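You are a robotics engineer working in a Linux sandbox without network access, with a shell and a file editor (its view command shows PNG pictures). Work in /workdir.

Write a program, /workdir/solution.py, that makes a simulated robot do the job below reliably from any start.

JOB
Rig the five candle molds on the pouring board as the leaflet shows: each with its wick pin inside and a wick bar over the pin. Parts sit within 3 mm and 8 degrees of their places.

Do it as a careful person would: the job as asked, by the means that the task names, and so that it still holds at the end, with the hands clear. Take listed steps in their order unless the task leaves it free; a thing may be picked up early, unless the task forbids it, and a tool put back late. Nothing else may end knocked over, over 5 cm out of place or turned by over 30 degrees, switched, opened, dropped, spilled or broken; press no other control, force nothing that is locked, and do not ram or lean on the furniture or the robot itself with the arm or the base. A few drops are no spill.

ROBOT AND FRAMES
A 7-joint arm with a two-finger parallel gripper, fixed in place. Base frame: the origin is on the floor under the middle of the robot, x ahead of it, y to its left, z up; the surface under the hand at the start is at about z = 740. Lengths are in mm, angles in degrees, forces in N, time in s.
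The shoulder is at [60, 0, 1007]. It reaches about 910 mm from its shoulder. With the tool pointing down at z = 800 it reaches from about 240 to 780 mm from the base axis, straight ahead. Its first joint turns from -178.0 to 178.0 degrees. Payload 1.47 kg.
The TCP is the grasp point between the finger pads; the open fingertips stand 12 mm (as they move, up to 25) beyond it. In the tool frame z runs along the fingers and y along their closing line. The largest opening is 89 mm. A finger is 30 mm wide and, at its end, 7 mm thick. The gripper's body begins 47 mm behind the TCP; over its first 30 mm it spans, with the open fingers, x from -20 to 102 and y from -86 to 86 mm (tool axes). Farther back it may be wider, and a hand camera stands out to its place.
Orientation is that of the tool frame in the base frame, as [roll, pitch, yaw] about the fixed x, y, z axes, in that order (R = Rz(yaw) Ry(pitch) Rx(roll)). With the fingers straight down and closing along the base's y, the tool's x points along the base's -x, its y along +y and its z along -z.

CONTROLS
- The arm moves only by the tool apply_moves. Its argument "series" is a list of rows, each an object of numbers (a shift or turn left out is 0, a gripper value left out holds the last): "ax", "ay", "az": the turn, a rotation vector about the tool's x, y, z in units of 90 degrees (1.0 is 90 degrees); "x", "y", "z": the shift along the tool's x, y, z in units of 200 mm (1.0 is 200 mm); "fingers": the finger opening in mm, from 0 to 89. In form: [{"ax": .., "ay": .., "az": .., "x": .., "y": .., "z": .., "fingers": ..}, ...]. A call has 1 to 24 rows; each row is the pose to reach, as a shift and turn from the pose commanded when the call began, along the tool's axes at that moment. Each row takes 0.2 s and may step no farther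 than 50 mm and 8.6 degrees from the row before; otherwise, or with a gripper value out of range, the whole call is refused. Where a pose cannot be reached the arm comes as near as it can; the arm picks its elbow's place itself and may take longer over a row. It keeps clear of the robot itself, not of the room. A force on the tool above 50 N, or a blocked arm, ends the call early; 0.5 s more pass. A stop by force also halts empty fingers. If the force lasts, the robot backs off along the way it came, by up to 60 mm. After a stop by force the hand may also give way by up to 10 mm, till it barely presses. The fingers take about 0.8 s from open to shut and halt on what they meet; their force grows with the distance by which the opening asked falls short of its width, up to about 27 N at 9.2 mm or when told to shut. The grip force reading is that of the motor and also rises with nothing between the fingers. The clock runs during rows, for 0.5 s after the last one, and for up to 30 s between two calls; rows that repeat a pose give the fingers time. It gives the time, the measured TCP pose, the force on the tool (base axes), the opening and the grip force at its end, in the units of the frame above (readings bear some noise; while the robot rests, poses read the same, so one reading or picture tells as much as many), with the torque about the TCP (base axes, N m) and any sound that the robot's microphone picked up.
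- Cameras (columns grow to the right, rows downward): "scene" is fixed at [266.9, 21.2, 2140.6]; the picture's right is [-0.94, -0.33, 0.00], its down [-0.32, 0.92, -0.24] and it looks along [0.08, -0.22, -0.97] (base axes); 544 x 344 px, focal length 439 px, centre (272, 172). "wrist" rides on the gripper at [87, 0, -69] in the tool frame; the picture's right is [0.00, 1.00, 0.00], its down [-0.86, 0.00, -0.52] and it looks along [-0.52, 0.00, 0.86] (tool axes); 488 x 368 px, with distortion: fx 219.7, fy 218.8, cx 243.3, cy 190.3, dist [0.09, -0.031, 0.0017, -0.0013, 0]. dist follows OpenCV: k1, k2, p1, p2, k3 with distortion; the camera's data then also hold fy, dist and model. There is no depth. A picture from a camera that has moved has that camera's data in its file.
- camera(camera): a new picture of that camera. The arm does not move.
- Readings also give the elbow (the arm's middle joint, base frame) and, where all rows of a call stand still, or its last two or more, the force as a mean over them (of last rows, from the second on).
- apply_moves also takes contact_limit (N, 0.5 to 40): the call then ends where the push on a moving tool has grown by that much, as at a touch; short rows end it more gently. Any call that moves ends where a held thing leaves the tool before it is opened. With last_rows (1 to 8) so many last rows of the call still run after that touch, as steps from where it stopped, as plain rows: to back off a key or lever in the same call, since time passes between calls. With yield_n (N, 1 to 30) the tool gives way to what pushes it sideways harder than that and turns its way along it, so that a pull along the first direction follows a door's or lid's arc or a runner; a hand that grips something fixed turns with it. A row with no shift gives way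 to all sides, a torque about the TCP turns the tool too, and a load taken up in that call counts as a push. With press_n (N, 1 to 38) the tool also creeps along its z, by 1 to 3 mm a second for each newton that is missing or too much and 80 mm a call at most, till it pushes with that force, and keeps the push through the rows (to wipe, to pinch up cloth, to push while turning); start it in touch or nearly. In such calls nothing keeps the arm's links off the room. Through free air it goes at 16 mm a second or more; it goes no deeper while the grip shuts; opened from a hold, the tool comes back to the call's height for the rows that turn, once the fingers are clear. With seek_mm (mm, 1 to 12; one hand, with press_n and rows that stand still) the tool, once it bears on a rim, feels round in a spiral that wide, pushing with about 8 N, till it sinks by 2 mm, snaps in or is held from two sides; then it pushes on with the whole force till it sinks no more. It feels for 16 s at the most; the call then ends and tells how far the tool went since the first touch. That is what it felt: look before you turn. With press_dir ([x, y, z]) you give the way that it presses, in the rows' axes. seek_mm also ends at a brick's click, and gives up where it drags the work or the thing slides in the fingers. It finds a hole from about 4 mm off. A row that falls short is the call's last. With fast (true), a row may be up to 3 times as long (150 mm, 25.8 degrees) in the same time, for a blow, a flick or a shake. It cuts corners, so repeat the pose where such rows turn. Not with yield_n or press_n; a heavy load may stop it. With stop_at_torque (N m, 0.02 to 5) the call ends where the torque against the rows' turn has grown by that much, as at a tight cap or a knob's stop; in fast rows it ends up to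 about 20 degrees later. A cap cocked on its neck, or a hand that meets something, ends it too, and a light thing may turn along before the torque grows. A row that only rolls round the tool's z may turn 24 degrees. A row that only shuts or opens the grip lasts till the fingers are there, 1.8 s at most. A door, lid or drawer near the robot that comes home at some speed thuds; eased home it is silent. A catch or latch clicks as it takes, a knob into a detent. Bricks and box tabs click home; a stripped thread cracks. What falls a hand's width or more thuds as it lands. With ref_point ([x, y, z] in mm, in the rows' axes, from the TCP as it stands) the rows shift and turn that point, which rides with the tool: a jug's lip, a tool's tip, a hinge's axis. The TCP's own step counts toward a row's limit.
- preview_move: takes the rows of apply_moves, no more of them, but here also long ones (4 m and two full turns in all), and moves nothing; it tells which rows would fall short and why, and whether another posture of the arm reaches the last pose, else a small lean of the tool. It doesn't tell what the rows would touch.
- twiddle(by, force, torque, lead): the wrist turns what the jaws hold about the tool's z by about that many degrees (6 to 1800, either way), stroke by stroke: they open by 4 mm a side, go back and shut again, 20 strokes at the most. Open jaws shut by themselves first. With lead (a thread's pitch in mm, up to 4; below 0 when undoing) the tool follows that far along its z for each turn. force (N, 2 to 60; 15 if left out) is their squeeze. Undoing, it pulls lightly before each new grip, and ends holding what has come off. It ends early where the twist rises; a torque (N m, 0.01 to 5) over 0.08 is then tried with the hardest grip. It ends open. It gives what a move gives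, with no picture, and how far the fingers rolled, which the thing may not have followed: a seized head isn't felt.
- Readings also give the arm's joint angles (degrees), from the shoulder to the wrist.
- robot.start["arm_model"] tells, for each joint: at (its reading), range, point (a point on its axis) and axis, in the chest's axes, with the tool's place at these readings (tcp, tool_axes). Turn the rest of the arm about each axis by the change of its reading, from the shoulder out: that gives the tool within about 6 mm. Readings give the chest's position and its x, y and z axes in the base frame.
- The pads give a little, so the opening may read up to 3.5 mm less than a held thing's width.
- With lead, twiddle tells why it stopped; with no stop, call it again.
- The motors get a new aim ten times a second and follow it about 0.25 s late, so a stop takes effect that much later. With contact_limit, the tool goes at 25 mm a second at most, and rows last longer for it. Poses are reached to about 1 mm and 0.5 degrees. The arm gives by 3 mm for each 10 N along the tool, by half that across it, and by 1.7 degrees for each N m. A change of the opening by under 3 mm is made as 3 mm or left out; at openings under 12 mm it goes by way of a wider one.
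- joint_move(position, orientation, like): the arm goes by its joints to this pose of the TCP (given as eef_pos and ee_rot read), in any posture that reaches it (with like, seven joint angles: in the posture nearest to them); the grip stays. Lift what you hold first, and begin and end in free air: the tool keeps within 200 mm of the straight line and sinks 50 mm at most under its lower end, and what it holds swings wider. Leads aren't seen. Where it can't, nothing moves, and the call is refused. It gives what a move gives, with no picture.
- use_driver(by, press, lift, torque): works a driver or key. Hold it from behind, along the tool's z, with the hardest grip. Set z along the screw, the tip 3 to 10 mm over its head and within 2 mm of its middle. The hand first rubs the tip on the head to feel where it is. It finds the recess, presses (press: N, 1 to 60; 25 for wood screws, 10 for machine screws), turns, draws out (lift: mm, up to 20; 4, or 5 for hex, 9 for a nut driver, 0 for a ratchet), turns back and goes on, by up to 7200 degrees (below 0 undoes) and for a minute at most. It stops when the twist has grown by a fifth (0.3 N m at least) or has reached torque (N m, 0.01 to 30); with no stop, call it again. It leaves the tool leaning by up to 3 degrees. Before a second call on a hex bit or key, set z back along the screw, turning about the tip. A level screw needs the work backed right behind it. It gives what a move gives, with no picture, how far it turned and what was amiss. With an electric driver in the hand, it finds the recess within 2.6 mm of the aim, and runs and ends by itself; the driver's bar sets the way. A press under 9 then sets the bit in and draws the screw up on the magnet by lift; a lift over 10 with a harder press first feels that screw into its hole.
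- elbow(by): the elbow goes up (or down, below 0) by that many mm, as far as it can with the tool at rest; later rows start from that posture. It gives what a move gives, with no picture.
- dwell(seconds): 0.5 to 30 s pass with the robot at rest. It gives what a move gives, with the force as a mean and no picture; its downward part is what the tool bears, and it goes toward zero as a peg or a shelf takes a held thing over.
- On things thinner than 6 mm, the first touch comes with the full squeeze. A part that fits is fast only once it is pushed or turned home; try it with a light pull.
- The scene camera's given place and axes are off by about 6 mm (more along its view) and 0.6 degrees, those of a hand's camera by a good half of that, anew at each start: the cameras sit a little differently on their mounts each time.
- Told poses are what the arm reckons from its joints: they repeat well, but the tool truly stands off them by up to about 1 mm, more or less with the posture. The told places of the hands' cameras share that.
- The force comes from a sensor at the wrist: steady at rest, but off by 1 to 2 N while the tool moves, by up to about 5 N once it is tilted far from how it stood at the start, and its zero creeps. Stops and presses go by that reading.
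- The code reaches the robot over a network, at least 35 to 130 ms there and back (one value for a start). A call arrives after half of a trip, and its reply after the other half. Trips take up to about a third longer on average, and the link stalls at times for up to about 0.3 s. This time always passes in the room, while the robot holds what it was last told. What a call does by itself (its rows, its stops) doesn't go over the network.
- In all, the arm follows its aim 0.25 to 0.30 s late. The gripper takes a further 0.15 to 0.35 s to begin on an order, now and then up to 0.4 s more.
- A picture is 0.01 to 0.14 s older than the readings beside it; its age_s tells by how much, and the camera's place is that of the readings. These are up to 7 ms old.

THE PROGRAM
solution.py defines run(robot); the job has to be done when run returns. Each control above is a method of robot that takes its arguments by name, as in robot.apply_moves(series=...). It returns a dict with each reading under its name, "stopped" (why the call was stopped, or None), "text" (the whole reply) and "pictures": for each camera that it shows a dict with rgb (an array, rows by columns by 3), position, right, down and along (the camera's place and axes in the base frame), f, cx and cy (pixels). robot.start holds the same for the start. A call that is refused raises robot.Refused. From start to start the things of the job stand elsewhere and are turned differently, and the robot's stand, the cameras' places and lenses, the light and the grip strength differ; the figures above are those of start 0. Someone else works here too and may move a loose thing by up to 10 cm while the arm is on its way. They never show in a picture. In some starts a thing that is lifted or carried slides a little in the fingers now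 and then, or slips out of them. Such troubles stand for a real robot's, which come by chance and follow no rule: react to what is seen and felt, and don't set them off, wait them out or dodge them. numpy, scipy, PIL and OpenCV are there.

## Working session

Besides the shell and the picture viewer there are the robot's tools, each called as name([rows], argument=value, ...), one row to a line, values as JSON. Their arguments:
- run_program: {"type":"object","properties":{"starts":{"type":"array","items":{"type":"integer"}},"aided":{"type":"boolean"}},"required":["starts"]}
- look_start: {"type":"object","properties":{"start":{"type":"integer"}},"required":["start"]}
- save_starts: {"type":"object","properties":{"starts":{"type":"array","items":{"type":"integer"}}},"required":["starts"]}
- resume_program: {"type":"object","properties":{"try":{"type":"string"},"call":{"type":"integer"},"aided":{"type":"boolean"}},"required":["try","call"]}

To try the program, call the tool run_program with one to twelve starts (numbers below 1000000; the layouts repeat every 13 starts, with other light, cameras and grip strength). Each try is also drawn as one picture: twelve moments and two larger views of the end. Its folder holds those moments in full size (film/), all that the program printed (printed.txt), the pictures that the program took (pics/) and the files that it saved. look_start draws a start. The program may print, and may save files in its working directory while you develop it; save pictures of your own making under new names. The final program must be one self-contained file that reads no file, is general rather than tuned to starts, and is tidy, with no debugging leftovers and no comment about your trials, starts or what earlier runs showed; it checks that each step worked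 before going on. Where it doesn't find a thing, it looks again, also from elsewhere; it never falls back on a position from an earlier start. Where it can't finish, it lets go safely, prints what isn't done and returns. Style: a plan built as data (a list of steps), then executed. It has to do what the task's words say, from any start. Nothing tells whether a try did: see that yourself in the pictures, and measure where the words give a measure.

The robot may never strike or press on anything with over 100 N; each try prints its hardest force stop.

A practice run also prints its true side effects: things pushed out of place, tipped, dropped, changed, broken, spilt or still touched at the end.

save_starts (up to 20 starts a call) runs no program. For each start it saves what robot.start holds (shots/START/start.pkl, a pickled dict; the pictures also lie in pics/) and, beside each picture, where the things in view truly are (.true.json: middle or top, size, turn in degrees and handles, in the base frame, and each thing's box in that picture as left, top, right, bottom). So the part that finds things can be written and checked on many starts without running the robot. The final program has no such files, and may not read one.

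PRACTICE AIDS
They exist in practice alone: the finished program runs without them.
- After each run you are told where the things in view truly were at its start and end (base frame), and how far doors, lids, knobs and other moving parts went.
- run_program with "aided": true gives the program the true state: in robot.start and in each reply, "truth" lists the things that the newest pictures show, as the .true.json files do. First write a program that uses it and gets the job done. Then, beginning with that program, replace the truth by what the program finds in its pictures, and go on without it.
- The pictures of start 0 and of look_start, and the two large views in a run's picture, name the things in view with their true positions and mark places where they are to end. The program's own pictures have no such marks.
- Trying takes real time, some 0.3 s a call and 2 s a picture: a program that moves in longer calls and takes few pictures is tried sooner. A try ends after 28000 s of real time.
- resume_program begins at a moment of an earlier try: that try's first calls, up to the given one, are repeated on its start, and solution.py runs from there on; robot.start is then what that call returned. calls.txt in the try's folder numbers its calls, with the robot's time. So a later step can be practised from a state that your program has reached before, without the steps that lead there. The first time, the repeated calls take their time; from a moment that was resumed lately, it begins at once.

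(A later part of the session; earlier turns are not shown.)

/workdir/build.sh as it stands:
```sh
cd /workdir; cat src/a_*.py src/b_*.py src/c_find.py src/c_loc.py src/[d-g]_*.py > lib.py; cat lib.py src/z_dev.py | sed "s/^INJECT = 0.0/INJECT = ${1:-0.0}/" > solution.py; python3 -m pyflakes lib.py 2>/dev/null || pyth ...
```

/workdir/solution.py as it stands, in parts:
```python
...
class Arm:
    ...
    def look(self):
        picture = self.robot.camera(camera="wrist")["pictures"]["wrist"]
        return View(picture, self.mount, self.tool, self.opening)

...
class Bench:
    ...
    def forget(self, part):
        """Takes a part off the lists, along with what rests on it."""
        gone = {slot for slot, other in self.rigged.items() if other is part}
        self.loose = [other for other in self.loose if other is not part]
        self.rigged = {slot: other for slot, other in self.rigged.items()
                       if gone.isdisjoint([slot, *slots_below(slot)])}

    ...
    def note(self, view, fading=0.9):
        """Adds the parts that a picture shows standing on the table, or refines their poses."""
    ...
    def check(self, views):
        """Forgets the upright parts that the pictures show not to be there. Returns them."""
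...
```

```bash
cd /workdir && cat src/f_plan.py src/z_dev.py
```

```text
# ------------------------------------------------------------------------------------------------
# Choosing grasps and ways
# ------------------------------------------------------------------------------------------------

# grip is the pose of the tool in the part's frame. A grasp that is not snug lets the part turn
# in the fingers, so it only serves to bring the part to a free spot.
Grasp = namedtuple("Grasp", "grip width opening snug")
SNUG_DIRECTIONS = {"bar": (0, 90, 180, 270), "oval": (90, 270), "round": (), "pin": (),
                   **{shape: faces for shape, (_, faces) in POLYGONS.items()}}
LEANS = (0, 10, -10, 20, -20, 30, -30, 40, 50, 60)
SLIDES = (0, 9, -9, 15, -15, 24, -24)
VIEW_ANGLES = [(0, 35), (-90, -8), (0, -8), (90, -8), (-50, 30), (50, 30), (-90, 20), (90, 20),
               (0, 15), (-30, 45), (30, 45)]
TIP_GAP, CARRY, RELEASE = 3.0, 128.0, 9.0
REGRASP_COST, LYING_COST = 12.0, 50.0


def lowest(tool, opening):
    """The height of the lowest corner of the fingertips."""
    return apply(tool, box_corners((-15, -opening / 2 - 7, 0),
                                   (15, opening / 2 + 7, fingertip(opening))))[:, 2].min()


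def distances(points, boxes):
    """How far each point is from the nearest of several boxes."""
    low, high = np.array(boxes).transpose(1, 0, 2)[:, :, None]
    return np.sqrt((np.maximum(np.maximum(low - points, points - high), 0) ** 2).sum(2).min(0))


def carried(kind, grasp):
    """Points on a held part, in the tool frame."""
    return apply(inverse(grasp.grip), surface(kind))


def variants(kind, matrix):
    """The poses of a part that look the same as this one."""
    return [matrix @ level(0, 0, 0, yaw) for yaw in range(0, 360, SYMMETRY[kind] or 15)]


def closings(part):
    """The lines along which the fingers can close on a part: direction, snugness and cost."""
    kind, axes = part.kind, part.pose[:3, :3]
    length = axes[:, long_axis(kind)]
    faces = [axes @ heading(angle) for angle in SNUG_DIRECTIONS[kind]]
    faces += [axes[:, 2], -axes[:, 2]] * (kind == "bar")
    found = [(face, True, (face[2] / 0.18) ** 2 + 3 * abs(face @ length))
             for face in faces if abs(face[2]) < 0.37]
    for direction in heading(bearing(length) + np.arange(0, 360, 15.0)):
        if abs(direction @ length) < (0.51 if kind == "bar" else 0.1):
            found.append((direction, not faces, 4.0 * bool(faces)))
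    return found


def make_grasp(part, closing, lean, slide, rise, table):
    """The tool's pose in a part's frame, the width there and how far the pads reach over it."""
    kind, length = part.kind, part.pose[:3, long_axis(part.kind)]
    ahead = unit(np.cross(UP, closing))
    axes = np.c_[ahead, closing, np.cross(ahead, closing)] @ turn([0, lean, 0])
    centre, upper = {"pin": (36, 28), "bar": (BAR_SIDE / 2, 0)}.get(kind, (32.5, 32.5 - BITE))
    anchor = apply(part.pose, UP * (centre + upper * part.pose[2, 2]))
    anchor = anchor + slide * (length if abs(length @ ahead) > 0.5 else ahead)
    local = (part.points - anchor) @ axes
    width = 2 * abs(local[(abs(local[:, 0]) < 18) & (local[:, 2] < BITE + 2), 1]).max(initial=1)
    tool = pose(anchor - axes[:, 2] * (fingertip(width) - BITE), axes)
    floor = max(table, part.points[:, 2].min()) + TIP_GAP
    tool = shifted(tool, UP * (max(floor - lowest(tool, width), 0) + rise))
    grip = inverse(part.pose) @ tool
    core = surface(kind) if kind == "bar" else grid((0, 0, 0), UP * height_of(kind), 2)
    x, _, z = apply(inverse(grip), core).T
    return grip, width, np.minimum(15 - abs(x), fingertip(width) - z).max()


class Planner:
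    """Weighs poses of the tool by reach and by the room around the hand."""

    def __init__(self, arm, bench):
        self.arm, self.bench = arm, bench

    def room(self, tool, opening, obstacles, held=None):
        """The least distance from the hand, the forearm and a held part to anything else."""
        boxes = finger_boxes(opening) + HAND_BOXES
        if held is not None:
            boxes.append((held.min(0), held.max(0)))
        local = apply(inverse(tool), obstacles[:, :3])
        near = (abs(local[:, :2] - [25, 0]) < 130).all(1) & (local[:, 2] < 130)
        hand = (distances(local[near], boxes) - obstacles[near, 3]).min(initial=50)
        elbow, wrist, _ = self.arm.posture(tool)
        links = wrist + np.outer([0, 0.2, 0.4, 0.6], elbow - wrist)
        forearm = np.linalg.norm(obstacles[::3, None, :3] - links, axis=2).min() - 75
        corners = apply(tool, HAND_CORNERS)
        table = min(corners[:, 2].min(), wrist[2] - 70) - self.bench.table
        wall = apply(inverse(self.bench.leaflet), corners)[:, 1].min() + LEAFLET_DEPTH
        return min(hand, forearm, table, wall)

    def raised(self, tool, held=None):
        """The pose straight above at which hand and held part pass over everything."""
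        points = HAND_CORNERS if held is None else np.r_[HAND_CORNERS, held]
        bottom = min(lowest(tool, 17.0), apply(tool, points)[:, 2].min())
        return shifted(tool, UP * max(self.bench.table + CARRY - bottom, 0))

    def cost(self, tool, opening, obstacles, held=None):
        """How awkward a pose is to go down to; infinite where it can't be done."""
        twist, *tilt = self.arm.coordinates(tool)[3:]
        if abs(twist) + 0.7 * np.linalg.norm(tilt) > 140:
            return np.inf
        spares = [self.arm.posture(each).spare for each in (tool, self.raised(tool, held))]
        room = self.room(tool, opening, obstacles) if 6 < min(spares) and max(spares) < 460 else 0
        if room < 2:
            return np.inf
        return ((twist / 100) ** 2 + (max(40 - min(spares), max(spares) - 400, 0) / 17) ** 2
                + (max(14 - room, 0) / 4) ** 2)

    def grasps(self, part, worth=lambda cost: True):
        """Yields the ways to take a part with their costs, as long as they are worth a try."""
        obstacles = self.bench.obstacles(part)
        slides = SLIDES if part.fallen or part.kind == "bar" else (0,)
        rises = (0, 4, 8) if part.fallen else (0,)
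        options = [(extra + (lean / 22) ** 2 + (slide / 12) ** 2 + rise / 4,
                    closing, snug, lean, slide, rise) for (closing, snug, extra), lean, slide, rise
                   in product(closings(part), LEANS, slides, rises)]
        for base, closing, snug, *shape in sorted(options, key=lambda option: option[0]):
            if not worth(base):
                return
            grip, width, overlap = make_grasp(part, closing, *shape, self.bench.table)
            held = apply(inverse(grip), surface(part.kind))
            if (overlap < (3 if part.kind == "pin" else 4.5) or distances(held, HAND_BOXES).min() < 3
                    or width > (8 if part.kind == "pin" else 76)):
                continue
            base += (max(8 - overlap, 0) / 2.5) ** 2
            cost, opening = min((extra + self.cost(part.pose @ grip, opening, obstacles, held), opening)
                                for opening, extra in ((min(width + 22, 88), 0), (width + 12, 1.5)))
            if worth(base + cost) and cost < np.inf:
                yield base + cost, Grasp(grip, width, opening, snug and not part.fallen)

    def slot_goal(self, part, grasp, slot):
        """The easiest of the poses in which a held part fills a slot, with its cost."""
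        held, obstacles = carried(part.kind, grasp), self.bench.obstacles(part, slot.seat)
        return min(((self.cost(goal @ grasp.grip, grasp.width + RELEASE, obstacles, held), goal)
                    for goal in variants(part.kind, self.bench.place_of(slot))),
                   key=lambda option: option[0])

    def spots(self, part):
        """Free spots on the table in front of the board, each with a cost, the best first."""
        others, found = self.bench.obstacles(part)[:, :2], []
        for place in apply(self.bench.board, grid((-320, 130, 0), (320, 290, 0), 40)):
            clear = np.linalg.norm(others - place[:2], axis=1).min()
            if clear > 45 and 380 < np.linalg.norm((place - self.arm.shoulder)[:2]) < 660:
                way = np.linalg.norm(place - part.middle)
                found.append((way / 200 + (max(85 - clear, 0) / 12) ** 2, place))
        return sorted(found, key=lambda spot: spot[0])

    def stances(self, part, grasp):
        """The leans of the tool at which a held part can be set down, each with a cost."""
        kind, found = part.kind, []
        up_x, _, up_z = grasp.grip[2, :3]
        exact = wrap(np.degrees(np.arctan2(up_x, -up_z)), 360 if kind == "pin" else 180)
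        for lean in np.r_[exact, -55:80:5] if part.fallen else [exact]:
            axes = leaning(0, lean) @ grasp.grip[:3, :3].T
            # A part that is let go at a smaller tilt than this rocks upright by itself.
            share = tilt_of(kind, pose(axes=axes)) / {"pin": 12, "bar": 32}.get(kind, 6)
            slope = 90 - angle_between(axes[:, long_axis(kind)], UP) + 8 * (kind == "pin")
            if -56 < lean < 80 and share < 1:
                found.append((6 * share ** 2 + (lean / 30) ** 2, lean))
            elif -56 < lean < 80 and abs(slope) < 4:
                found.append((LYING_COST + (lean / 30) ** 2, lean))
        return sorted(found)[:5]

    def spot_goal(self, part, grasp, spots, bound=np.inf):
        """The easiest pose to set a held part down in, if possible upright, with its cost."""
        best, held = (bound, None), carried(part.kind, grasp)
        obstacles, table = self.bench.obstacles(part), self.bench.table
        for (extra, lean), (base, place) in product(self.stances(part, grasp), spots[:8]):
            for twist in (0, 60, -60):
                if extra + base + (twist / 100) ** 2 >= best[0]:
                    break
                tool = pose(axes=leaning(self.arm.outward(place) + twist, lean))
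                points = apply(tool, held)
                gap = max(points[:, 2].min() + 2 - lowest(tool, grasp.width), 0)
                if gap < (5 if part.kind == "bar" else 2):
                    tool[:3, 3] = *(place - points.mean(0))[:2], table + gap - points[:, 2].min()
                    cost = self.cost(tool, grasp.width + RELEASE, obstacles, held)
                    best = min(best, (extra + base + gap / 2 + cost, tool @ inverse(grasp.grip)),
                               key=lambda option: option[0])
        return best

    def best_grasp(self, part, slot=None):
        """The easiest grasp that brings a part to a slot, or else to a free spot, with its cost."""
        best, chosen, spots = np.inf, None, self.spots(part)
        detour = REGRASP_COST if slot else 0
        for cost, grasp in self.grasps(part, lambda cost: cost < best):
            if slot and grasp.snug and (rest := self.slot_goal(part, grasp, slot)[0]) < best - cost:
                best, chosen = cost + rest, grasp
            rest, goal = self.spot_goal(part, grasp, spots, best - cost - detour)
            if goal is not None:
                best, chosen = cost + detour + rest, grasp
        return best, chosen

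    def effort(self, part):
        """The cost of the easiest grasp of a part."""
        best = np.inf
        for cost, grasp in self.grasps(part, lambda cost: cost < best):
            best = min(best, cost + 3 * (not grasp.snug))
        return best

    def is_cramped(self, part):
        """Whether a loose part will be much harder to take once its turn has come."""
        empty, filled = (Bench(self.bench.board, self.bench.leaflet) for _ in range(2))
        filled.rigged = {slot: Part(slot.kind, filled.place_of(slot)) for slot in SLOTS
                         if slot.kind != "bar" or part.kind == "bar"}
        now, then = (Planner(self.arm, bench).effort(part) for bench in (empty, filled))
        return then > max(now + 2, 5)

    def viewpoints(self, point):
        """Up to four tool poses from which the camera sees a point from different sides."""
        obstacles, chosen = self.bench.obstacles(), []
        for twist, lean in VIEW_ANGLES:
            tool = self.raised(self.arm.viewpoint(point, 260, twist, lean, 20))
            eye = (tool @ self.arm.camera_place)[:3, 3]
            if self.cost(tool, 0, obstacles) < 4.5 and all(
                    np.linalg.norm(eye - other) > 70 for *_, other in chosen):
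                chosen.append((twist, tool, eye))
        return [tool for _, tool, _ in sorted(chosen[:4], key=lambda view: view[0])]

    def route(self, target, opening, held=None, into_slot=False):
        """Waypoints of a clear way from where the tool is to a pose in free air.

        The way to a slot runs beside the board, if it can, rather than over the finished work.
        """
        obstacles, start, ways = self.bench.obstacles(), self.arm.tool, []
        if into_slot:
            side = np.sign(apply(inverse(self.bench.board), start[:3, 3])[1])
            ways.append([shifted(target, 100 * side * self.bench.board[:3, 1]), target])
        ways.append([target])
        halfway = (self.arm.coordinates(start) + self.arm.coordinates(target)) / 2
        inward = -heading(self.arm.outward(halfway[:3]))
        for back, up in ((0, 40), (70, 0), (70, 60), (150, 60), (220, 120), (-70, 60)):
            shift = np.r_[back * inward + up * UP, np.zeros(4)]
            ways.append([self.arm.from_coordinates(halfway + shift), target])
            ways.append([shifted(start, shift[:3]), shifted(target, shift[:3]), target])
        needed = min(12, *(self.room(end, opening, obstacles, held) - 1 for end in (start, target)))
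        for way in ways:
            if all(2 < self.arm.posture(tool).spare < 465
                   and self.room(tool, opening, obstacles, held) > needed
                   for tool in self.arm.through(way, 25.0)):
                return way
        raise Trouble("there is no clear way")


# ---- development only ----
import pickle as _pickle, sys as _sys, random as _random, time as _time, traceback as _tb
INJECT = 0.0
_LOG, _TEXT, _JOB, _N, _S = [], [], [None], [0], dict(count=None, part=None, rnd=None)
def log(*a):
    _TEXT.append(f"[{_N[0]}] " + " ".join(str(x) for x in a))
def _b(p):
    return apply(inverse(_JOB[0].bench.board), p).round().astype(int).tolist()
def print(*a): log("PRINT", *a)
class _Robot:
    def __init__(self, robot): self._r, self.start, self.Refused, self.last = robot, robot.start, robot.Refused, robot.start
    def __getattr__(self, name):
        f = getattr(self._r, name)
        def call(**k):
            job = _JOB[0]
            if name == "apply_moves" and job.part is not None and INJECT:
                rnd = _S["rnd"] = _S["rnd"] or _random.Random(int(abs(job.bench.board[0, 3]) * 1e4))
                if _S["part"] is not job.part:
                    _S["part"] = job.part
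                    _S["count"] = (rnd.randint(3, 18) if rnd.random() < .8 else rnd.randint(18, 40)) if rnd.random() < INJECT else None
                if _S["count"] is not None:
                    rows = k["series"]
                    if _S["count"] < len(rows):
                        c = _S["count"]; _S["count"] = None
                        rows = (rows + [rows[-1]] * 3)[:min(c + 3, 24)]
                        f(**{**k, "series": [dict(r, fingers=min(job.arm.opening + 7, 89)) if i >= c else r for i, r in enumerate(rows)]})
                        r = f(series=[dict(fingers=0.0)] * 2); _N[0] += 2; self.last = r
                        log("INJECT", job.part.kind, _b(np.array(r["eef_pos"])))
                        return dict(r, stopped="injected: the held thing left the tool")
                    _S["count"] -= len(rows)
            r = f(**k); _N[0] += 1
            if "eef_pos" in r:
                self.last = r
                if r["stopped"] and "as was asked" not in str(r["stopped"]): log("  !", r["stopped"][:70], "width", r["gripper_width"], r["ft_force"])
            if name == "joint_move": log("  unwound", np.round(r["joint angles"]), r["stopped"], r["time"])
            if name == "camera" and k["camera"] == "wrist":
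                fr = _sys._getframe(2); names = []
                while fr and len(names) < 2: names.append(fr.f_code.co_name); fr = fr.f_back
                _LOG.append(dict(n=_N[0], pic=r["pictures"]["wrist"], truth=r.get("truth"), tool=job.arm.tool, opening=job.arm.opening, mount=job.arm.mount, name="<".join(names),
                                 board=job.bench and job.bench.board, leaflet=job.bench and job.bench.leaflet, reading={a: b for a, b in self.last.items() if a not in ("pictures", "truth", "arm_model")},
                                 kind=job.part and job.part.kind, grip=job.grasp.grip if job.part else None,
                                 loose=job.bench and [(p.kind, p.pose, p.fallen) for p in job.bench.loose], rigged=job.bench and [(tuple(s), p.pose) for s, p in job.bench.rigged.items()]))
            return r
        return call
def _wrap(cls, name, before=None, after=None):
    f = getattr(cls, name)
    def g(self, *a, **k):
        if before: before(self, *a, **k)
        r = f(self, *a, **k)
        if after: after(r, self, *a, **k)
        return r
    setattr(cls, name, g)
def _p(p): return f"{p.kind}@{_b(p.middle)}" + (f" tilt{tilt_of(p.kind, p.pose):.0f}" if p.fallen else "")
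_wrap(Job, "__init__", lambda s, r: _JOB.__setitem__(0, s))
_wrap(Job, "attempt", lambda s, st: log("STEP", st.name))
_wrap(Job, "survey", None, lambda r, s: log("survey", s.bench.board[:3, 3].round(1), len(s.bench.loose), s.bench.missing, [_p(p) for p in s.cramped]))
_wrap(Job, "pick", lambda s, p, g, sl=None: log(" pick", _p(p), s.arm.coordinates(p.pose @ g.grip)[3:].round(), round(g.width), g.snug), lambda r, s, *a: log("  closed", s.grasp.width))
_wrap(Job, "look_around", lambda s, p: log(" around", _b(p)), lambda r, s, p: log("  missing", s.bench.missing, "fallen", [_p(q) for q in s.bench.fallen], "rigged", len(s.bench.rigged), "leads", [_b(q) for q in r]))
_wrap(Job, "lower", None, lambda r, s, *a: log("  lower", round(r, 1), s.arm.coordinates(s.arm.tool)[3:].round(), s.arm.reading["ft_force"]))
_wrap(Bench, "search", None, lambda r, s, v, k: log("  search", k, len(v), round(r[1], 2), _b(middle(k, r[0])), round(tilt_of(k, r[0]))))
_wrap(Bench, "check", None, lambda r, s, v: r and log("  gone", [_p(p) for p in r]))
_fh = fit_held
def fit_held(view, kind, expected):
    f = _fh(view, kind, expected); d = (f.pose - expected)[:3, 3]
    if f.support < .55 or abs(d).max() > 2.5: log("  held", round(f.support, 2), d.round(1))
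    return f
_run = run
def run(robot):
    try:
        _run(_Robot(robot))
    finally:
        open("log.txt", "w").write("\n".join(_TEXT) + "\n")
        for e in _LOG: e["pic"] = {k: v for k, v in e["pic"].items() if k != "rgb"}
        _pickle.dump(_LOG, open("log.pkl", "wb"))
        _sys.stdout.write("\n".join(t[:110] for t in _TEXT if "PRINT" in t or "INJECT" in t)[-700:] + "\n")
```

```bash
cd /workdir && cat src/g_job.py; cat dv.py; cat sheet.py
```

```text
# ------------------------------------------------------------------------------------------------
# The job
# ------------------------------------------------------------------------------------------------

BOARD_VIEWS = [(-90, 0), (-90, -25), (0, 0), (0, 25), (90, 0), (90, 25)]        # twist, lean
TABLE_PLACES = [(-300, 170), (0, 170), (300, 170), (300, -60), (0, -60), (-300, -60)]
NUDGES = [(0, 0), (0, 0), (1.5, 0), (-1.5, 0), (0, 1.5), (0, -1.5)]


class Job:
    """The things that the robot can do, and what it has learnt so far."""

    def __init__(self, robot):
        self.robot, self.arm = robot, Arm(robot)
        self.bench = self.planner = None
        self.part = self.grasp = None       # what is in the hand
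        self.doubts = []                    # places at which things may not be as listed
        self.cramped = []                   # parts that have to be moved before the rigging
        self.upset = self.inspected = False

    # ---- Looking

    def survey(self):
        """Finds the board, the leaflet and the parts, and learns how the hand's camera sits."""
        arm = self.arm
        arm.mount = np.eye(4)
        scene = View(self.robot.camera(camera="scene")["pictures"]["scene"])
        board = guess_board(scene, arm.shoulder, 900, 6)[1]
        first = arm.viewpoint(board[:3, 3], 360, 0, 10, 10)
        arm.unwind(first)
        arm.move(first, opening=0)
        views = [arm.look()]
        guess = guess_board(views[0], board[:3, 3], 350, 3)[1]
        fit = max((fit_board(views[0], guess @ level(0, 0, 0, yaw)) for yaw in (0, 180)),
                  key=lambda fit: fit.support)
        if fit.support < 0.3:
            arm.unwind(level(0, 0, 0, 50) @ arm.rest_pose(TABLE_ABOUT + 100))
            raise Trouble("the board is not in view")
        board = fit.pose
        tools = [arm.viewpoint(board[:3, 3] + UP * 30, 230, *angles, 20) for angles in BOARD_VIEWS]
        tools += [arm.viewpoint(apply(board, [x, y, 0]), 330, 0, 20, 20) for x, y in TABLE_PLACES]
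        for tool in tools:
            if arm.is_wound(60):
                arm.move(rest := arm.rest_pose(board[2, 3]))
                arm.unwind(rest)
            arm.move(tool)
            views.append(arm.look())
        fits = [(view, fit_board(view, board)) for view in views]
        fits = [(view, fit.pose) for view, fit in fits if fit.support > 0.45 and fit.seen > 0.3]
        if len(fits) < 4:
            raise Trouble("the board does not show clearly")
        arm.mount, board = calibrate(*zip(*fits))
        for view in views:
            view.camera = view.told @ arm.mount
        leaflet = find_leaflet(views[-3:], board)
        if leaflet is None:
            raise Trouble("the leaflet is not in view")
        self.bench = Bench(board, leaflet)
        self.planner = Planner(arm, self.bench)
        for view in views[-6:]:
            self.bench.note(view, 1.0)
        self.doubts = [board[:3, 3]] if self.bench.missing else []
        self.cramped = [part for part in self.bench.loose
                        if part.kind != "pin" and self.planner.is_cramped(part)]

    def look_around(self, point):
        """Looks at a place from several sides and brings the lists of parts up to date."""
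        views, centre = [], np.r_[point[:2], self.bench.table + 20]
        for tool in self.planner.viewpoints(centre):
            with suppress(Trouble):
                self.travel(tool, 0)
                views.append(self.arm.look())
        return self.bench.review(views, centre) if views else []

    def take_stock(self):
        """Looks at a doubtful place, and on over the whole table while a part is missing."""
        bench, seen = self.bench, []
        places = [self.doubts.pop()] + [apply(bench.board, [x, y, 0]) for x, y in TABLE_PLACES]
        while places and len(seen) < 14:
            seen.append(places.pop(0))
            leads = self.look_around(seen[-1])
            if bench.fallen or not bench.missing:
                return
            places[:0] = [lead for lead in leads
                          if min(np.linalg.norm((lead - place)[:2]) for place in seen) > 70]

    def inspect(self):
        """Looks over the finished board."""
        self.inspected = True
        self.doubts += [apply(self.bench.board, [x, 0, 0]) for x in (90, -90)]

    # ---- Handling

    def travel(self, target, opening=None, into_slot=False):
        """Goes to a pose in free air, unwinding the arm on the way if it needs that."""
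        arm, held = self.arm, self.part and carried(self.part.kind, self.grasp)
        width = max(opening or 0, arm.opening)
        if arm.is_wound(100 if self.part else 45):
            rest = arm.rest_pose(self.bench.table)
            arm.move(*self.planner.route(rest, width, held))
            arm.unwind(rest)
        arm.move(*self.planner.route(target, width, held, into_slot), opening=opening)

    def choose(self, parts, slot=None):
        """The part that is easiest to take, and its grasp."""
        options = [(*self.planner.best_grasp(part, slot), part) for part in parts]
        _, grasp, part = min(options, key=lambda option: option[0], default=(0, None, None))
        return part, grasp

    def confirm(self, part, grasp):
        """Looks at a standing part from above, and returns it as it truly stands."""
        self.travel(self.planner.raised(part.pose @ grasp.grip), 70)
        view, bench = self.arm.look(), self.bench
        self.doubts += [gone.middle for gone in bench.check([view]) if gone in bench.rigged.values()]
        bench.forget(part)
        bench.note(view)
        for found in bench.loose:
            if found.kind == part.kind and found.overlaps(part):
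                if part.kind != "bar" or hole_shows(view, found.pose):
                    return found
                bench.forget(found)
        raise Trouble(f"the {part.kind} is not as it was seen")

    def fit_in_fingers(self, part, yaws=(0,)):
        view = self.arm.look()
        free = view.free if part.kind == "pin" else view.whole
        return max((fit_standing(view, part.kind, part.pose @ level(0, 0, 0, yaw), free)
                    for yaw in yaws), key=lambda fit: fit.support)

    def pick(self, part, grasp, slot=None):
        """Takes a part and lifts it."""
        arm, upright = self.arm, not part.fallen
        if upright and part in self.bench.loose:
            part, grasp = self.choose([self.confirm(part, grasp)], slot)
        if grasp is None:
            raise Trouble(f"the {part.kind} can't be taken")
        tool = part.pose @ grasp.grip
        self.travel(self.planner.raised(tool), grasp.opening)
        if arm.feel(tool, 8, 6) > 3:
            raise Trouble(f"the hand met something above the {part.kind}")
        if upright and (fit := self.fit_in_fingers(part)).support < 0.3 < fit.seen:
            self.bench.forget(part)
            raise Trouble(f"the {part.kind} is not between the fingers")
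        arm.grip(0)
        self.bench.forget(part)
        if arm.opening < 0.4 * grasp.width or arm.opening > grasp.width + 6:
            raise Trouble(f"the fingers did not close on the {part.kind}")
        if upright:
            fit = self.fit_in_fingers(part, (0,) if grasp.snug else range(-45, 46, 5))
            part.pose = fit.pose if fit.support > 0.4 else part.pose
        self.part = part
        self.grasp = grasp._replace(grip=inverse(part.pose) @ arm.tool, width=arm.opening)
        arm.move(self.planner.raised(arm.tool, carried(part.kind, self.grasp)), step=20)

    def is_holding(self):
        return self.part is not None and self.arm.opening > max(self.grasp.width / 2, 2)

    def watch(self):
        """Looks how the upright part sits in the fingers now, and returns its pose."""
        arm = self.arm
        if not self.is_holding():
            raise Trouble(f"the {self.part.kind} slipped out")
        view, expected = arm.look(), arm.tool @ inverse(self.grasp.grip)
        fit = fit_held(view, self.part.kind, expected)
        slid = np.linalg.norm(view.project(fit.pose[:3, 3]) - view.project(expected[:3, 3]))
        if fit.support > 0.45 and slid > 0.7:
            self.grasp = self.grasp._replace(grip=inverse(fit.pose) @ arm.tool)
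        return arm.tool @ inverse(self.grasp.grip)

    def lower(self, goal, floor, most):
        """Lowers the held part until it bears, at most so far past its goal. Returns the shortfall."""
        tool = goal @ self.grasp.grip
        depth = min(most, lowest(tool, self.arm.opening) - floor - 1.2)
        return self.arm.feel(shifted(tool, -UP * depth), 1.2, 4) - depth

    def release(self):
        """Opens the fingers a little, rises, and opens them wide."""
        arm = self.arm
        narrow = self.part is not None and self.part.kind == "bar"
        self.part = self.grasp = None
        arm.grip(arm.opening + RELEASE + (-2 if narrow else 2))
        arm.move(self.planner.raised(arm.tool), step=15)
        arm.move(shifted(arm.tool, UP * 25), opening=70)

    def put_in(self, slot, goal):
        """Puts the held part in its slot and checks that it sits there."""
        arm, bench, kind = self.arm, self.bench, slot.kind
        gap = {"bar": 28, "pin": 11}.get(kind, 15)
        self.travel(self.planner.raised(goal @ self.grasp.grip, carried(kind, self.grasp)), None, True)
        self.watch()
        for nudge in NUDGES:
            aim = shifted(goal, (*nudge, 0))
            arm.feel(shifted(aim @ self.grasp.grip, UP * gap), 8, 5)
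            self.watch()
            arm.move(shifted(aim @ self.grasp.grip, UP * gap), step=10)
            self.lower(aim, goal[2, 3], 3)
            height = self.watch()[2, 3] - goal[2, 3]
            if height < 3.8:
                break
            arm.move(shifted(arm.tool, UP * max(gap - height, 4)), step=10)
        else:
            raise Trouble(f"the {kind} does not go in")
        self.release()
        bench.rigged[slot] = Part(kind, goal)
        self.inspected = False
        self.doubts += [part.middle for part in bench.check([arm.look()])]

    def set_down(self):
        """Sets the held part down on a free spot, upright if the grasp allows that."""
        arm, bench, part = self.arm, self.bench, self.part
        goal = self.planner.spot_goal(part, self.grasp, self.planner.spots(part))[1]
        if goal is None:
            raise Trouble(f"there is no free spot for the {part.kind}")
        self.travel(self.planner.raised(goal @ self.grasp.grip, carried(part.kind, self.grasp)))
        if not part.fallen:
            self.watch()
        if arm.feel(shifted(goal @ self.grasp.grip, UP * 10), 8, 5) < 2:
            self.lower(goal, bench.table, 10)
        self.release()
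        if part.fallen:
            self.doubts.append(goal[:3, 3])
        else:
            bench.loose.append(Part(part.kind, level(*goal[:2, 3], bench.table, bearing(goal[:3, 0]))))

    # ---- Steps

    def rig(self, slot):
        """Brings a part to a slot; by way of a free spot if one grasp won't do."""
        parts = [part for part in self.bench.loose if part.kind == slot.kind]
        if not parts:
            raise Trouble(f"no {slot.kind} was found")
        part, grasp = self.choose(parts, slot)
        if grasp is None:
            self.clear_around(part)
            return
        self.pick(part, grasp, slot)
        cost, goal = self.planner.slot_goal(self.part, self.grasp, slot)
        if self.grasp.snug and cost < REGRASP_COST + 8:
            self.put_in(slot, goal)
        else:
            self.set_down()

    def move_aside(self, part):
        """Brings a part to a free spot. Tells whether it could be taken."""
        grasp = self.planner.best_grasp(part)[1]
        if grasp is not None:
            if part.fallen or part not in self.bench.loose:
                self.doubts.append(part.middle)
            self.pick(part, grasp)
            self.set_down()
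        return grasp is not None

    def clear_around(self, part):
        """Takes away the nearest thing that keeps the hand from a part."""
        bench = self.bench
        others = [other for other in bench.loose if other is not part]
        others += [other for slot, other in bench.rigged.items() if not bench.is_covered(slot)]
        gaps = [np.linalg.norm(other.points[:, None, :2] - part.points[:, :2], axis=2).min()
                for other in others]
        if not any(self.move_aside(others[k]) for k in np.argsort(gaps) if gaps[k] < 70):
            raise Trouble(f"the {part.kind} can't be taken")

    def make_room(self):
        """Moves a part out of the way that the rigged board would block."""
        wanted = self.cramped.pop()
        for part in self.bench.loose:
            if part.kind == wanted.kind and part.overlaps(wanted):
                self.move_aside(part)
                return

    def set_upright(self):
        """Picks up a fallen part, the uppermost first."""
        fallen = sorted(self.bench.fallen, key=lambda part: -part.middle[2])
        if not any(self.move_aside(part) for part in fallen):
            self.clear_around(fallen[0])

    def free_hand(self):
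        """After a trouble: sets down what is still held, and brings the hand up."""
        self.arm.pause(1.5)
        if self.is_holding():
            held = carried(self.part.kind, self.grasp)
            self.arm.move(self.planner.raised(self.arm.tool, held), step=15)
            self.set_down()
        elif lowest(self.arm.tool, self.arm.opening) < self.bench.table + CARRY - 5:
            self.release()
        self.part, self.upset = None, False

    def attempt(self, step):
        """Does a step, and notes where it went wrong if it does."""
        try:
            step.act()
        except (Trouble, self.robot.Refused) as trouble:
            print(f"{step.name}: {trouble}")
            if self.bench is not None:
                self.upset = True
                self.doubts.append(self.arm.tool[:3, 3])

    def withdraw(self):
        """Lets go of anything, on whatever is beneath it, and takes the hand away."""
        if self.bench is None:
            return
        with suppress(Trouble, self.robot.Refused):
            if self.is_holding():
                above = lowest(self.arm.tool, self.arm.opening) - self.bench.table
                self.arm.feel(shifted(self.arm.tool, -UP * (above - TIP_GAP)), 5, 4)
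                self.release()
            self.travel(self.arm.rest_pose(self.bench.table), 80)


# A step is due while its test says so, and is tried only so many times.
Step = namedtuple("Step", "name is_due act tries")


def build_plan(job):
    """The steps of the job. The first one that is due is always done next."""
    def is_open(slot):
        return job.bench.is_open(slot)

    return [
        Step("find the board", lambda: job.bench is None, job.survey, 4),
        Step("free the hand", lambda: job.upset, job.free_hand, 25),
        Step("take stock", lambda: job.doubts, job.take_stock, 50),
        Step("pick up a fallen part", lambda: job.bench.fallen, job.set_upright, 16),
        Step("make room", lambda: job.cramped, job.make_room, 6),
        *[Step(f"{slot.kind} in the {slot.seat} seat", partial(is_open, slot),
               partial(job.rig, slot), 6) for slot in SLOTS],
        Step("inspect", lambda: not job.inspected, job.inspect, 4),
    ]


def run(robot):
    job = Job(robot)
    plan, tried = build_plan(job), Counter()
    while step := next((step for step in (plan if job.bench else plan[:1])
                        if tried[step.name] < step.tries and step.is_due()), None):
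        tried[step.name] += 1
        job.attempt(step)
    job.withdraw()
    undone = [slot for slot in SLOTS if job.bench is None or slot not in job.bench.rigged]
    for slot in undone:
        print(f"Not done: {slot.kind} in the {slot.seat} seat.")
    if not undone:
        print("All five molds are rigged.")
from lib import *; from sheet import sheet; import pickle,glob,json,sys
np.set_printoptions(suppress=True,linewidth=200,precision=2)
def kind_of(n): return {'wick pin':'pin','wick bar':'bar','hexagonal mold':'hexagon'}.get(n,n.split()[0])
def load(run):
    d=glob.glob(f'/workdir/runs/{run}')[0]; L=pickle.load(open(d+'/log.pkl','rb'))
    P=sorted(glob.glob(d+'/pics/*_wrist.png'),key=lambda p:int(p.split('/')[-1].split('_')[0]))[1:]
    assert len(P)==len(L),(len(P),len(L))
    for e,p in zip(L,P): e['file']=p
    return L
def rgb(e): return cv2.imread(e['file'])[...,::-1].copy()
def view(e,mount=None): return View({**e['pic'],'rgb':rgb(e)},e['mount'] if mount is None else mount,e['tool'],e['opening'])
def things(e):
    t=e['truth']; t=t['things'] if isinstance(t,dict) else t
    return [x for x in (t or []) if x['name']!='leaflet']
def expected(e): return e['tool']@inverse(e['grip']) if e.get('grip') is not None and e['name']!='left' else e['part']
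def true_of(e):
    c=middle(e['kind'],expected(e)); T=[t for t in things(e) if kind_of(t['name'])==e['kind']]
    return min(T,key=lambda t:np.linalg.norm(t['centre']-c)) if T else None
def draw(im,v,pts,col=(0,255,255),s=1):
    for p in v.project(pts): cv2.circle(im,tuple(np.round(((p+.5)*s-.5)*16).astype(int)),8,col,-1,cv2.LINE_AA,4)
def show(E,out='v/a.png',cols=4,s=1,crop=None):
    ims=[rgb(e) for e in E]
    if crop: ims=[i[crop[1]:crop[3],crop[0]:crop[2]] for i in ims]
    sheet(ims,cols,out,s,[f"{e['n']} {e['name']}" for e in E])
import cv2, numpy as np, pickle, sys
def sheet(ims,cols,out,scale=1,labels=None):
    ims=[cv2.resize(i,None,fx=scale,fy=scale,interpolation=cv2.INTER_CUBIC) if scale!=1 else i.copy() for i in ims]
    h=max(i.shape[0] for i in ims); w=max(i.shape[1] for i in ims)
    rows=(len(ims)+cols-1)//cols
    S=np.zeros((rows*h,cols*w,3),np.uint8)
    for k,i in enumerate(ims):
        i=np.ascontiguousarray(i)
        if labels: cv2.putText(i,str(labels[k]),(3,13),0,0.45,(255,255,0),1)
        S[k//cols*h:k//cols*h+i.shape[0],k%cols*w:k%cols*w+i.shape[1]]=i
    cv2.imwrite(out,S[...,::-1])
```

```bash
cd /workdir && python3 - <<'EOF'
import re
p='src/g_job.py'; s=open(p).read()
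old=s[s.index("        view, bench = self.arm.look(), self.bench\n        self.doubts += [gone"):s.index("        for found in bench.loose:\n            if found.kind")]
new='''        view, bench = self.arm.look(), self.bench
        bench.forget(part)
        gone = bench.check([view])
        bench.note(view)
        self.doubts += [other.middle for other in gone if other.kind in bench.missing]
'''
s=s.replace(old,new); open(p,'w').write(s)
EOF
sh build.sh; tail -3 solution.py; grep -n "^INJECT" solution.py
```

```text
        for e in _LOG: e["pic"] = {k: v for k, v in e["pic"].items() if k != "rgb"}
        _pickle.dump(_LOG, open("log.pkl", "wb"))
        _sys.stdout.write("\n".join(t[:110] for t in _TEXT if "PRINT" in t or "INJECT" in t)[-700:] + "\n")
1709:INJECT = 0.0
```

run_program(starts=[4], aided=true)

```text
start 4: the program ran to its end; ended at 683 s after 361 calls; force stops 0; side effects: none; picture: runs/011_start4/film.png
truly, at the start (base frame, mm): wick pin middle [838.0, -363.0, 784.0], turned -50.0 degrees; wick pin middle [502.0, -118.0, 784.0], turned -109.0 degrees; wick pin middle [616.0, -419.0, 784.0], turned 3.0 degrees; wick pin middle [434.0, -166.0, 784.0], turned -174.0 degrees; wick pin middle [447.0, -236.0, 784.0], turned -6.0 degrees; hexagonal mold middle [430.0, -68.0, 772.0], turned 10.0 degrees; round mold middle [795.0, 298.0, 772.0], turned -140.0 degrees; diamond mold middle [495.0, 186.0, 772.0], turned 176.0 degrees; oval mold middle [755.0, 102.0, 772.0], turned -98.0 degrees; square mold middle [740.0, -21.0, 772.0], turned -94.0 degrees; wick bar middle [569.0, -2.0, 746.0], turned -65.0 degrees; wick bar middle [510.0, -255.0, 746.0], turned 141.0 degrees; wick bar middle [447.0, -352.0, 746.0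], turned 64.0 degrees; wick bar middle [515.0, 5.0, 746.0], turned -76.0 degrees; wick bar middle [752.0, -223.0, 746.0], turned -102.0 degrees
truly, at the end (base frame, mm): wick pin middle [644.0, -110.0, 805.0], turned 9.0 degrees; hexagonal mold middle [644.0, 129.0, 793.0], turned 90.0 degrees; round mold middle [644.0, 50.0, 793.0], turned -94.0 degrees; diamond mold middle [645.0, -30.0, 793.0], turned 90.0 degrees; oval mold middle [644.0, -110.0, 793.0], turned 89.0 degrees; square mold middle [644.0, -191.0, 793.0], turned 179.0 degrees; wick bar middle [644.0, 129.0, 832.0], turned 0.0 degrees; wick bar middle [645.0, -191.0, 832.0], turned 180.0 degrees; wick bar middle [644.0, -110.0, 832.0], turned -179.0 degrees; wick bar middle [644.0, 50.0, 832.0], turned 0.0 degrees; wick bar middle [645.0, -31.0, 832.0], turned 180.0 degrees
[361] PRINT All five molds are rigged.
```

```bash
cd /workdir && cat runs/011_start4/log.txt | cut -c1-170
```

```text
[0] STEP find the board
[2]   unwound [ -6.  -0.   3. 112.  -0.  59.   0.] None 4.5
[28] survey [643.7 -30.6 740.2] 15 [] ['bar@[-193, -109, 6]']
[28] STEP make room
[28]  pick bar@[-193, -109, 6] [  6.   0. -20.   0.] 67 True
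[36]   closed 68.0
[38]   held 0.78 [-2.   1.  -2.9]
[40]   lower -2.5 [ -0.  -0. -23.   0.] [0.0, 0.4, 0.3]
[43] STEP pin in the square seat
[43]  pick pin@[-88, 142, 44] [-0.  0.  0.  0.] 5 True
[51]   closed 4.8
[55]   held 0.87 [ 1.  -0.6  2.8]
[57]   lower -0.3 [3. 0. 0. 0.] [0.1, -0.4, 0.2]
[58]   held 0.89 [ 1.  -0.7  3.1]
[62] STEP pin in the oval seat
[62]  pick pin@[-206, 196, 44] [1. 0. 0. 0.] 4 True
[70]   closed 4.8
[76]   lower 0.9 [-5.  0.  0.  0.] [0.1, -0.5, 0.5]
[81] STEP pin in the diamond seat
[81]  pick pin@[-137, 209, 44] [-6.  0.  0.  0.] 4 True
[89]   closed 4.8
[93]   held 0.84 [1.4 0.3 2.8]
[95]   lower 0.1 [3. 0. 0. 0.] [0.2, -0.3, 0.3]
[100] STEP pin in the round seat
[100]  pick pin@[-389, 28, 44] [  7.   0. -10.   0.] 4 True
[108]   closed 4.8
[114]   lower 1.1 [ -5.  -0. -10.   0.] [0.5, 0.1, 0.6]
[115]   held 0.94 [ 0.6 -0.1  2.5]
[119] STEP pin in the hexagon seat
[119]  pick pin@[-332, -194, 44] [ 10.  -0. -50.   0.] 5 True
[127]   closed 4.8
[133]   lower 1.7 [  2.   0. -50.   0.] [0.9, -0.1, 1.2]
[134]   held 0.0 [0. 0. 0.]
[138] STEP square in the square seat
[138]  pick square@[9, -96, 32] [ -3.  -0. -10.   0.] 44 True
[146]   closed 43.9
[152]   lower 0.1 [-72.  -0. -10.   0.] [-0.3, 0.4, 0.4]
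[153]   held 0.84 [ 0.1  2.7 -1.3]
[157] STEP oval in the oval seat
[157]  pick oval@[133, -110, 32] [ 75.  -0. -20.   0.] 42 True
[166]   closed 42.2
[173]   lower 1.1 [-80.  -0. -19.   0.] [-0.4, 0.3, 0.1]
[178] STEP diamond in the diamond seat
[178]  pick diamond@[216, 149, 33] [ 27.  -0. -10.   0.] 41 True
[186]   closed 40.8
[192]   lower 0.1 [-33.   0. -10.   0.] [-0.3, -0.1, 0.6]
[193]   held 0.8 [-2.6  1.8 -1.6]
[197] STEP round in the round seat
[197]  pick round@[328, -151, 32] [ -7.  -0. -30.   0.] 48 True
[205]   closed 48.3
[207]   held 0.55 [ 0.2  0.6 -1.7]
[211]   lower -1.7 [ 56.   0. -30.   0.] [-1.0, -0.7, 2.5]
[216] STEP hexagon in the hexagon seat
[216]  pick hexagon@[-38, 214, 32] [-9.  0.  0.  0.] 46 True
[218]   unwound [  4.  -9.   0. 118.   0.  71.  -0.] None 412.7
[226]   closed 45.9
[232]   lower 5.9 [48. -0.  0.  0.] [-0.3, -0.6, -0.7]
[238]   lower -0.2 [48. -0.  1.  0.] [-0.4, 0.3, 0.7]
[243] STEP bar in the square seat
[243]  pick bar@[-225, 133, 6] [-10.   0.   0.   0.] 15 True
[251]   closed 14.3
[258]   lower -0.1 [18. -0. -0.  0.] [-0.8, -0.3, 2.7]
[263] STEP bar in the oval seat
[263]  pick bar@[-322, 197, 6] [-74.   0.   0.   0.] 15 True
[271]   closed 14.3
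[278]   lower -0.3 [11. -0. -0.  0.] [-1.3, 0.3, 2.7]
[283] STEP bar in the diamond seat
[283]  pick bar@[-281, 289, 6] [90.  0.  0.  0.] 15 True
[291]   closed 15.0
[298]   lower -0.4 [ 3.  0. -1.  0.] [-0.1, -0.2, -0.5]
[303] STEP bar in the round seat
[303]  pick bar@[35, 129, 6] [-77.   0.  10.   0.] 15 True
[311]   closed 14.3
[318]   lower -1.4 [-5.  0. 11.  0.] [-0.6, 0.1, 1.8]
[323] STEP bar in the hexagon seat
[323]  pick bar@[29, 74, 6] [-68.  -0. -40.   0.] 12 True
[331]   closed 11.9
[338]   lower 0.1 [-13.   0. -40.   0.] [1.2, -0.7, 3.0]
[343] STEP inspect
[343] STEP take stock
[343]  around [-90, 0, 0]
[351]   missing [] fallen [] rigged 15 leads []
[351] STEP take stock
[351]  around [90, 0, 0]
[360]   missing [] fallen [] rigged 15 leads []
[361] PRINT All five molds are rigged.
```

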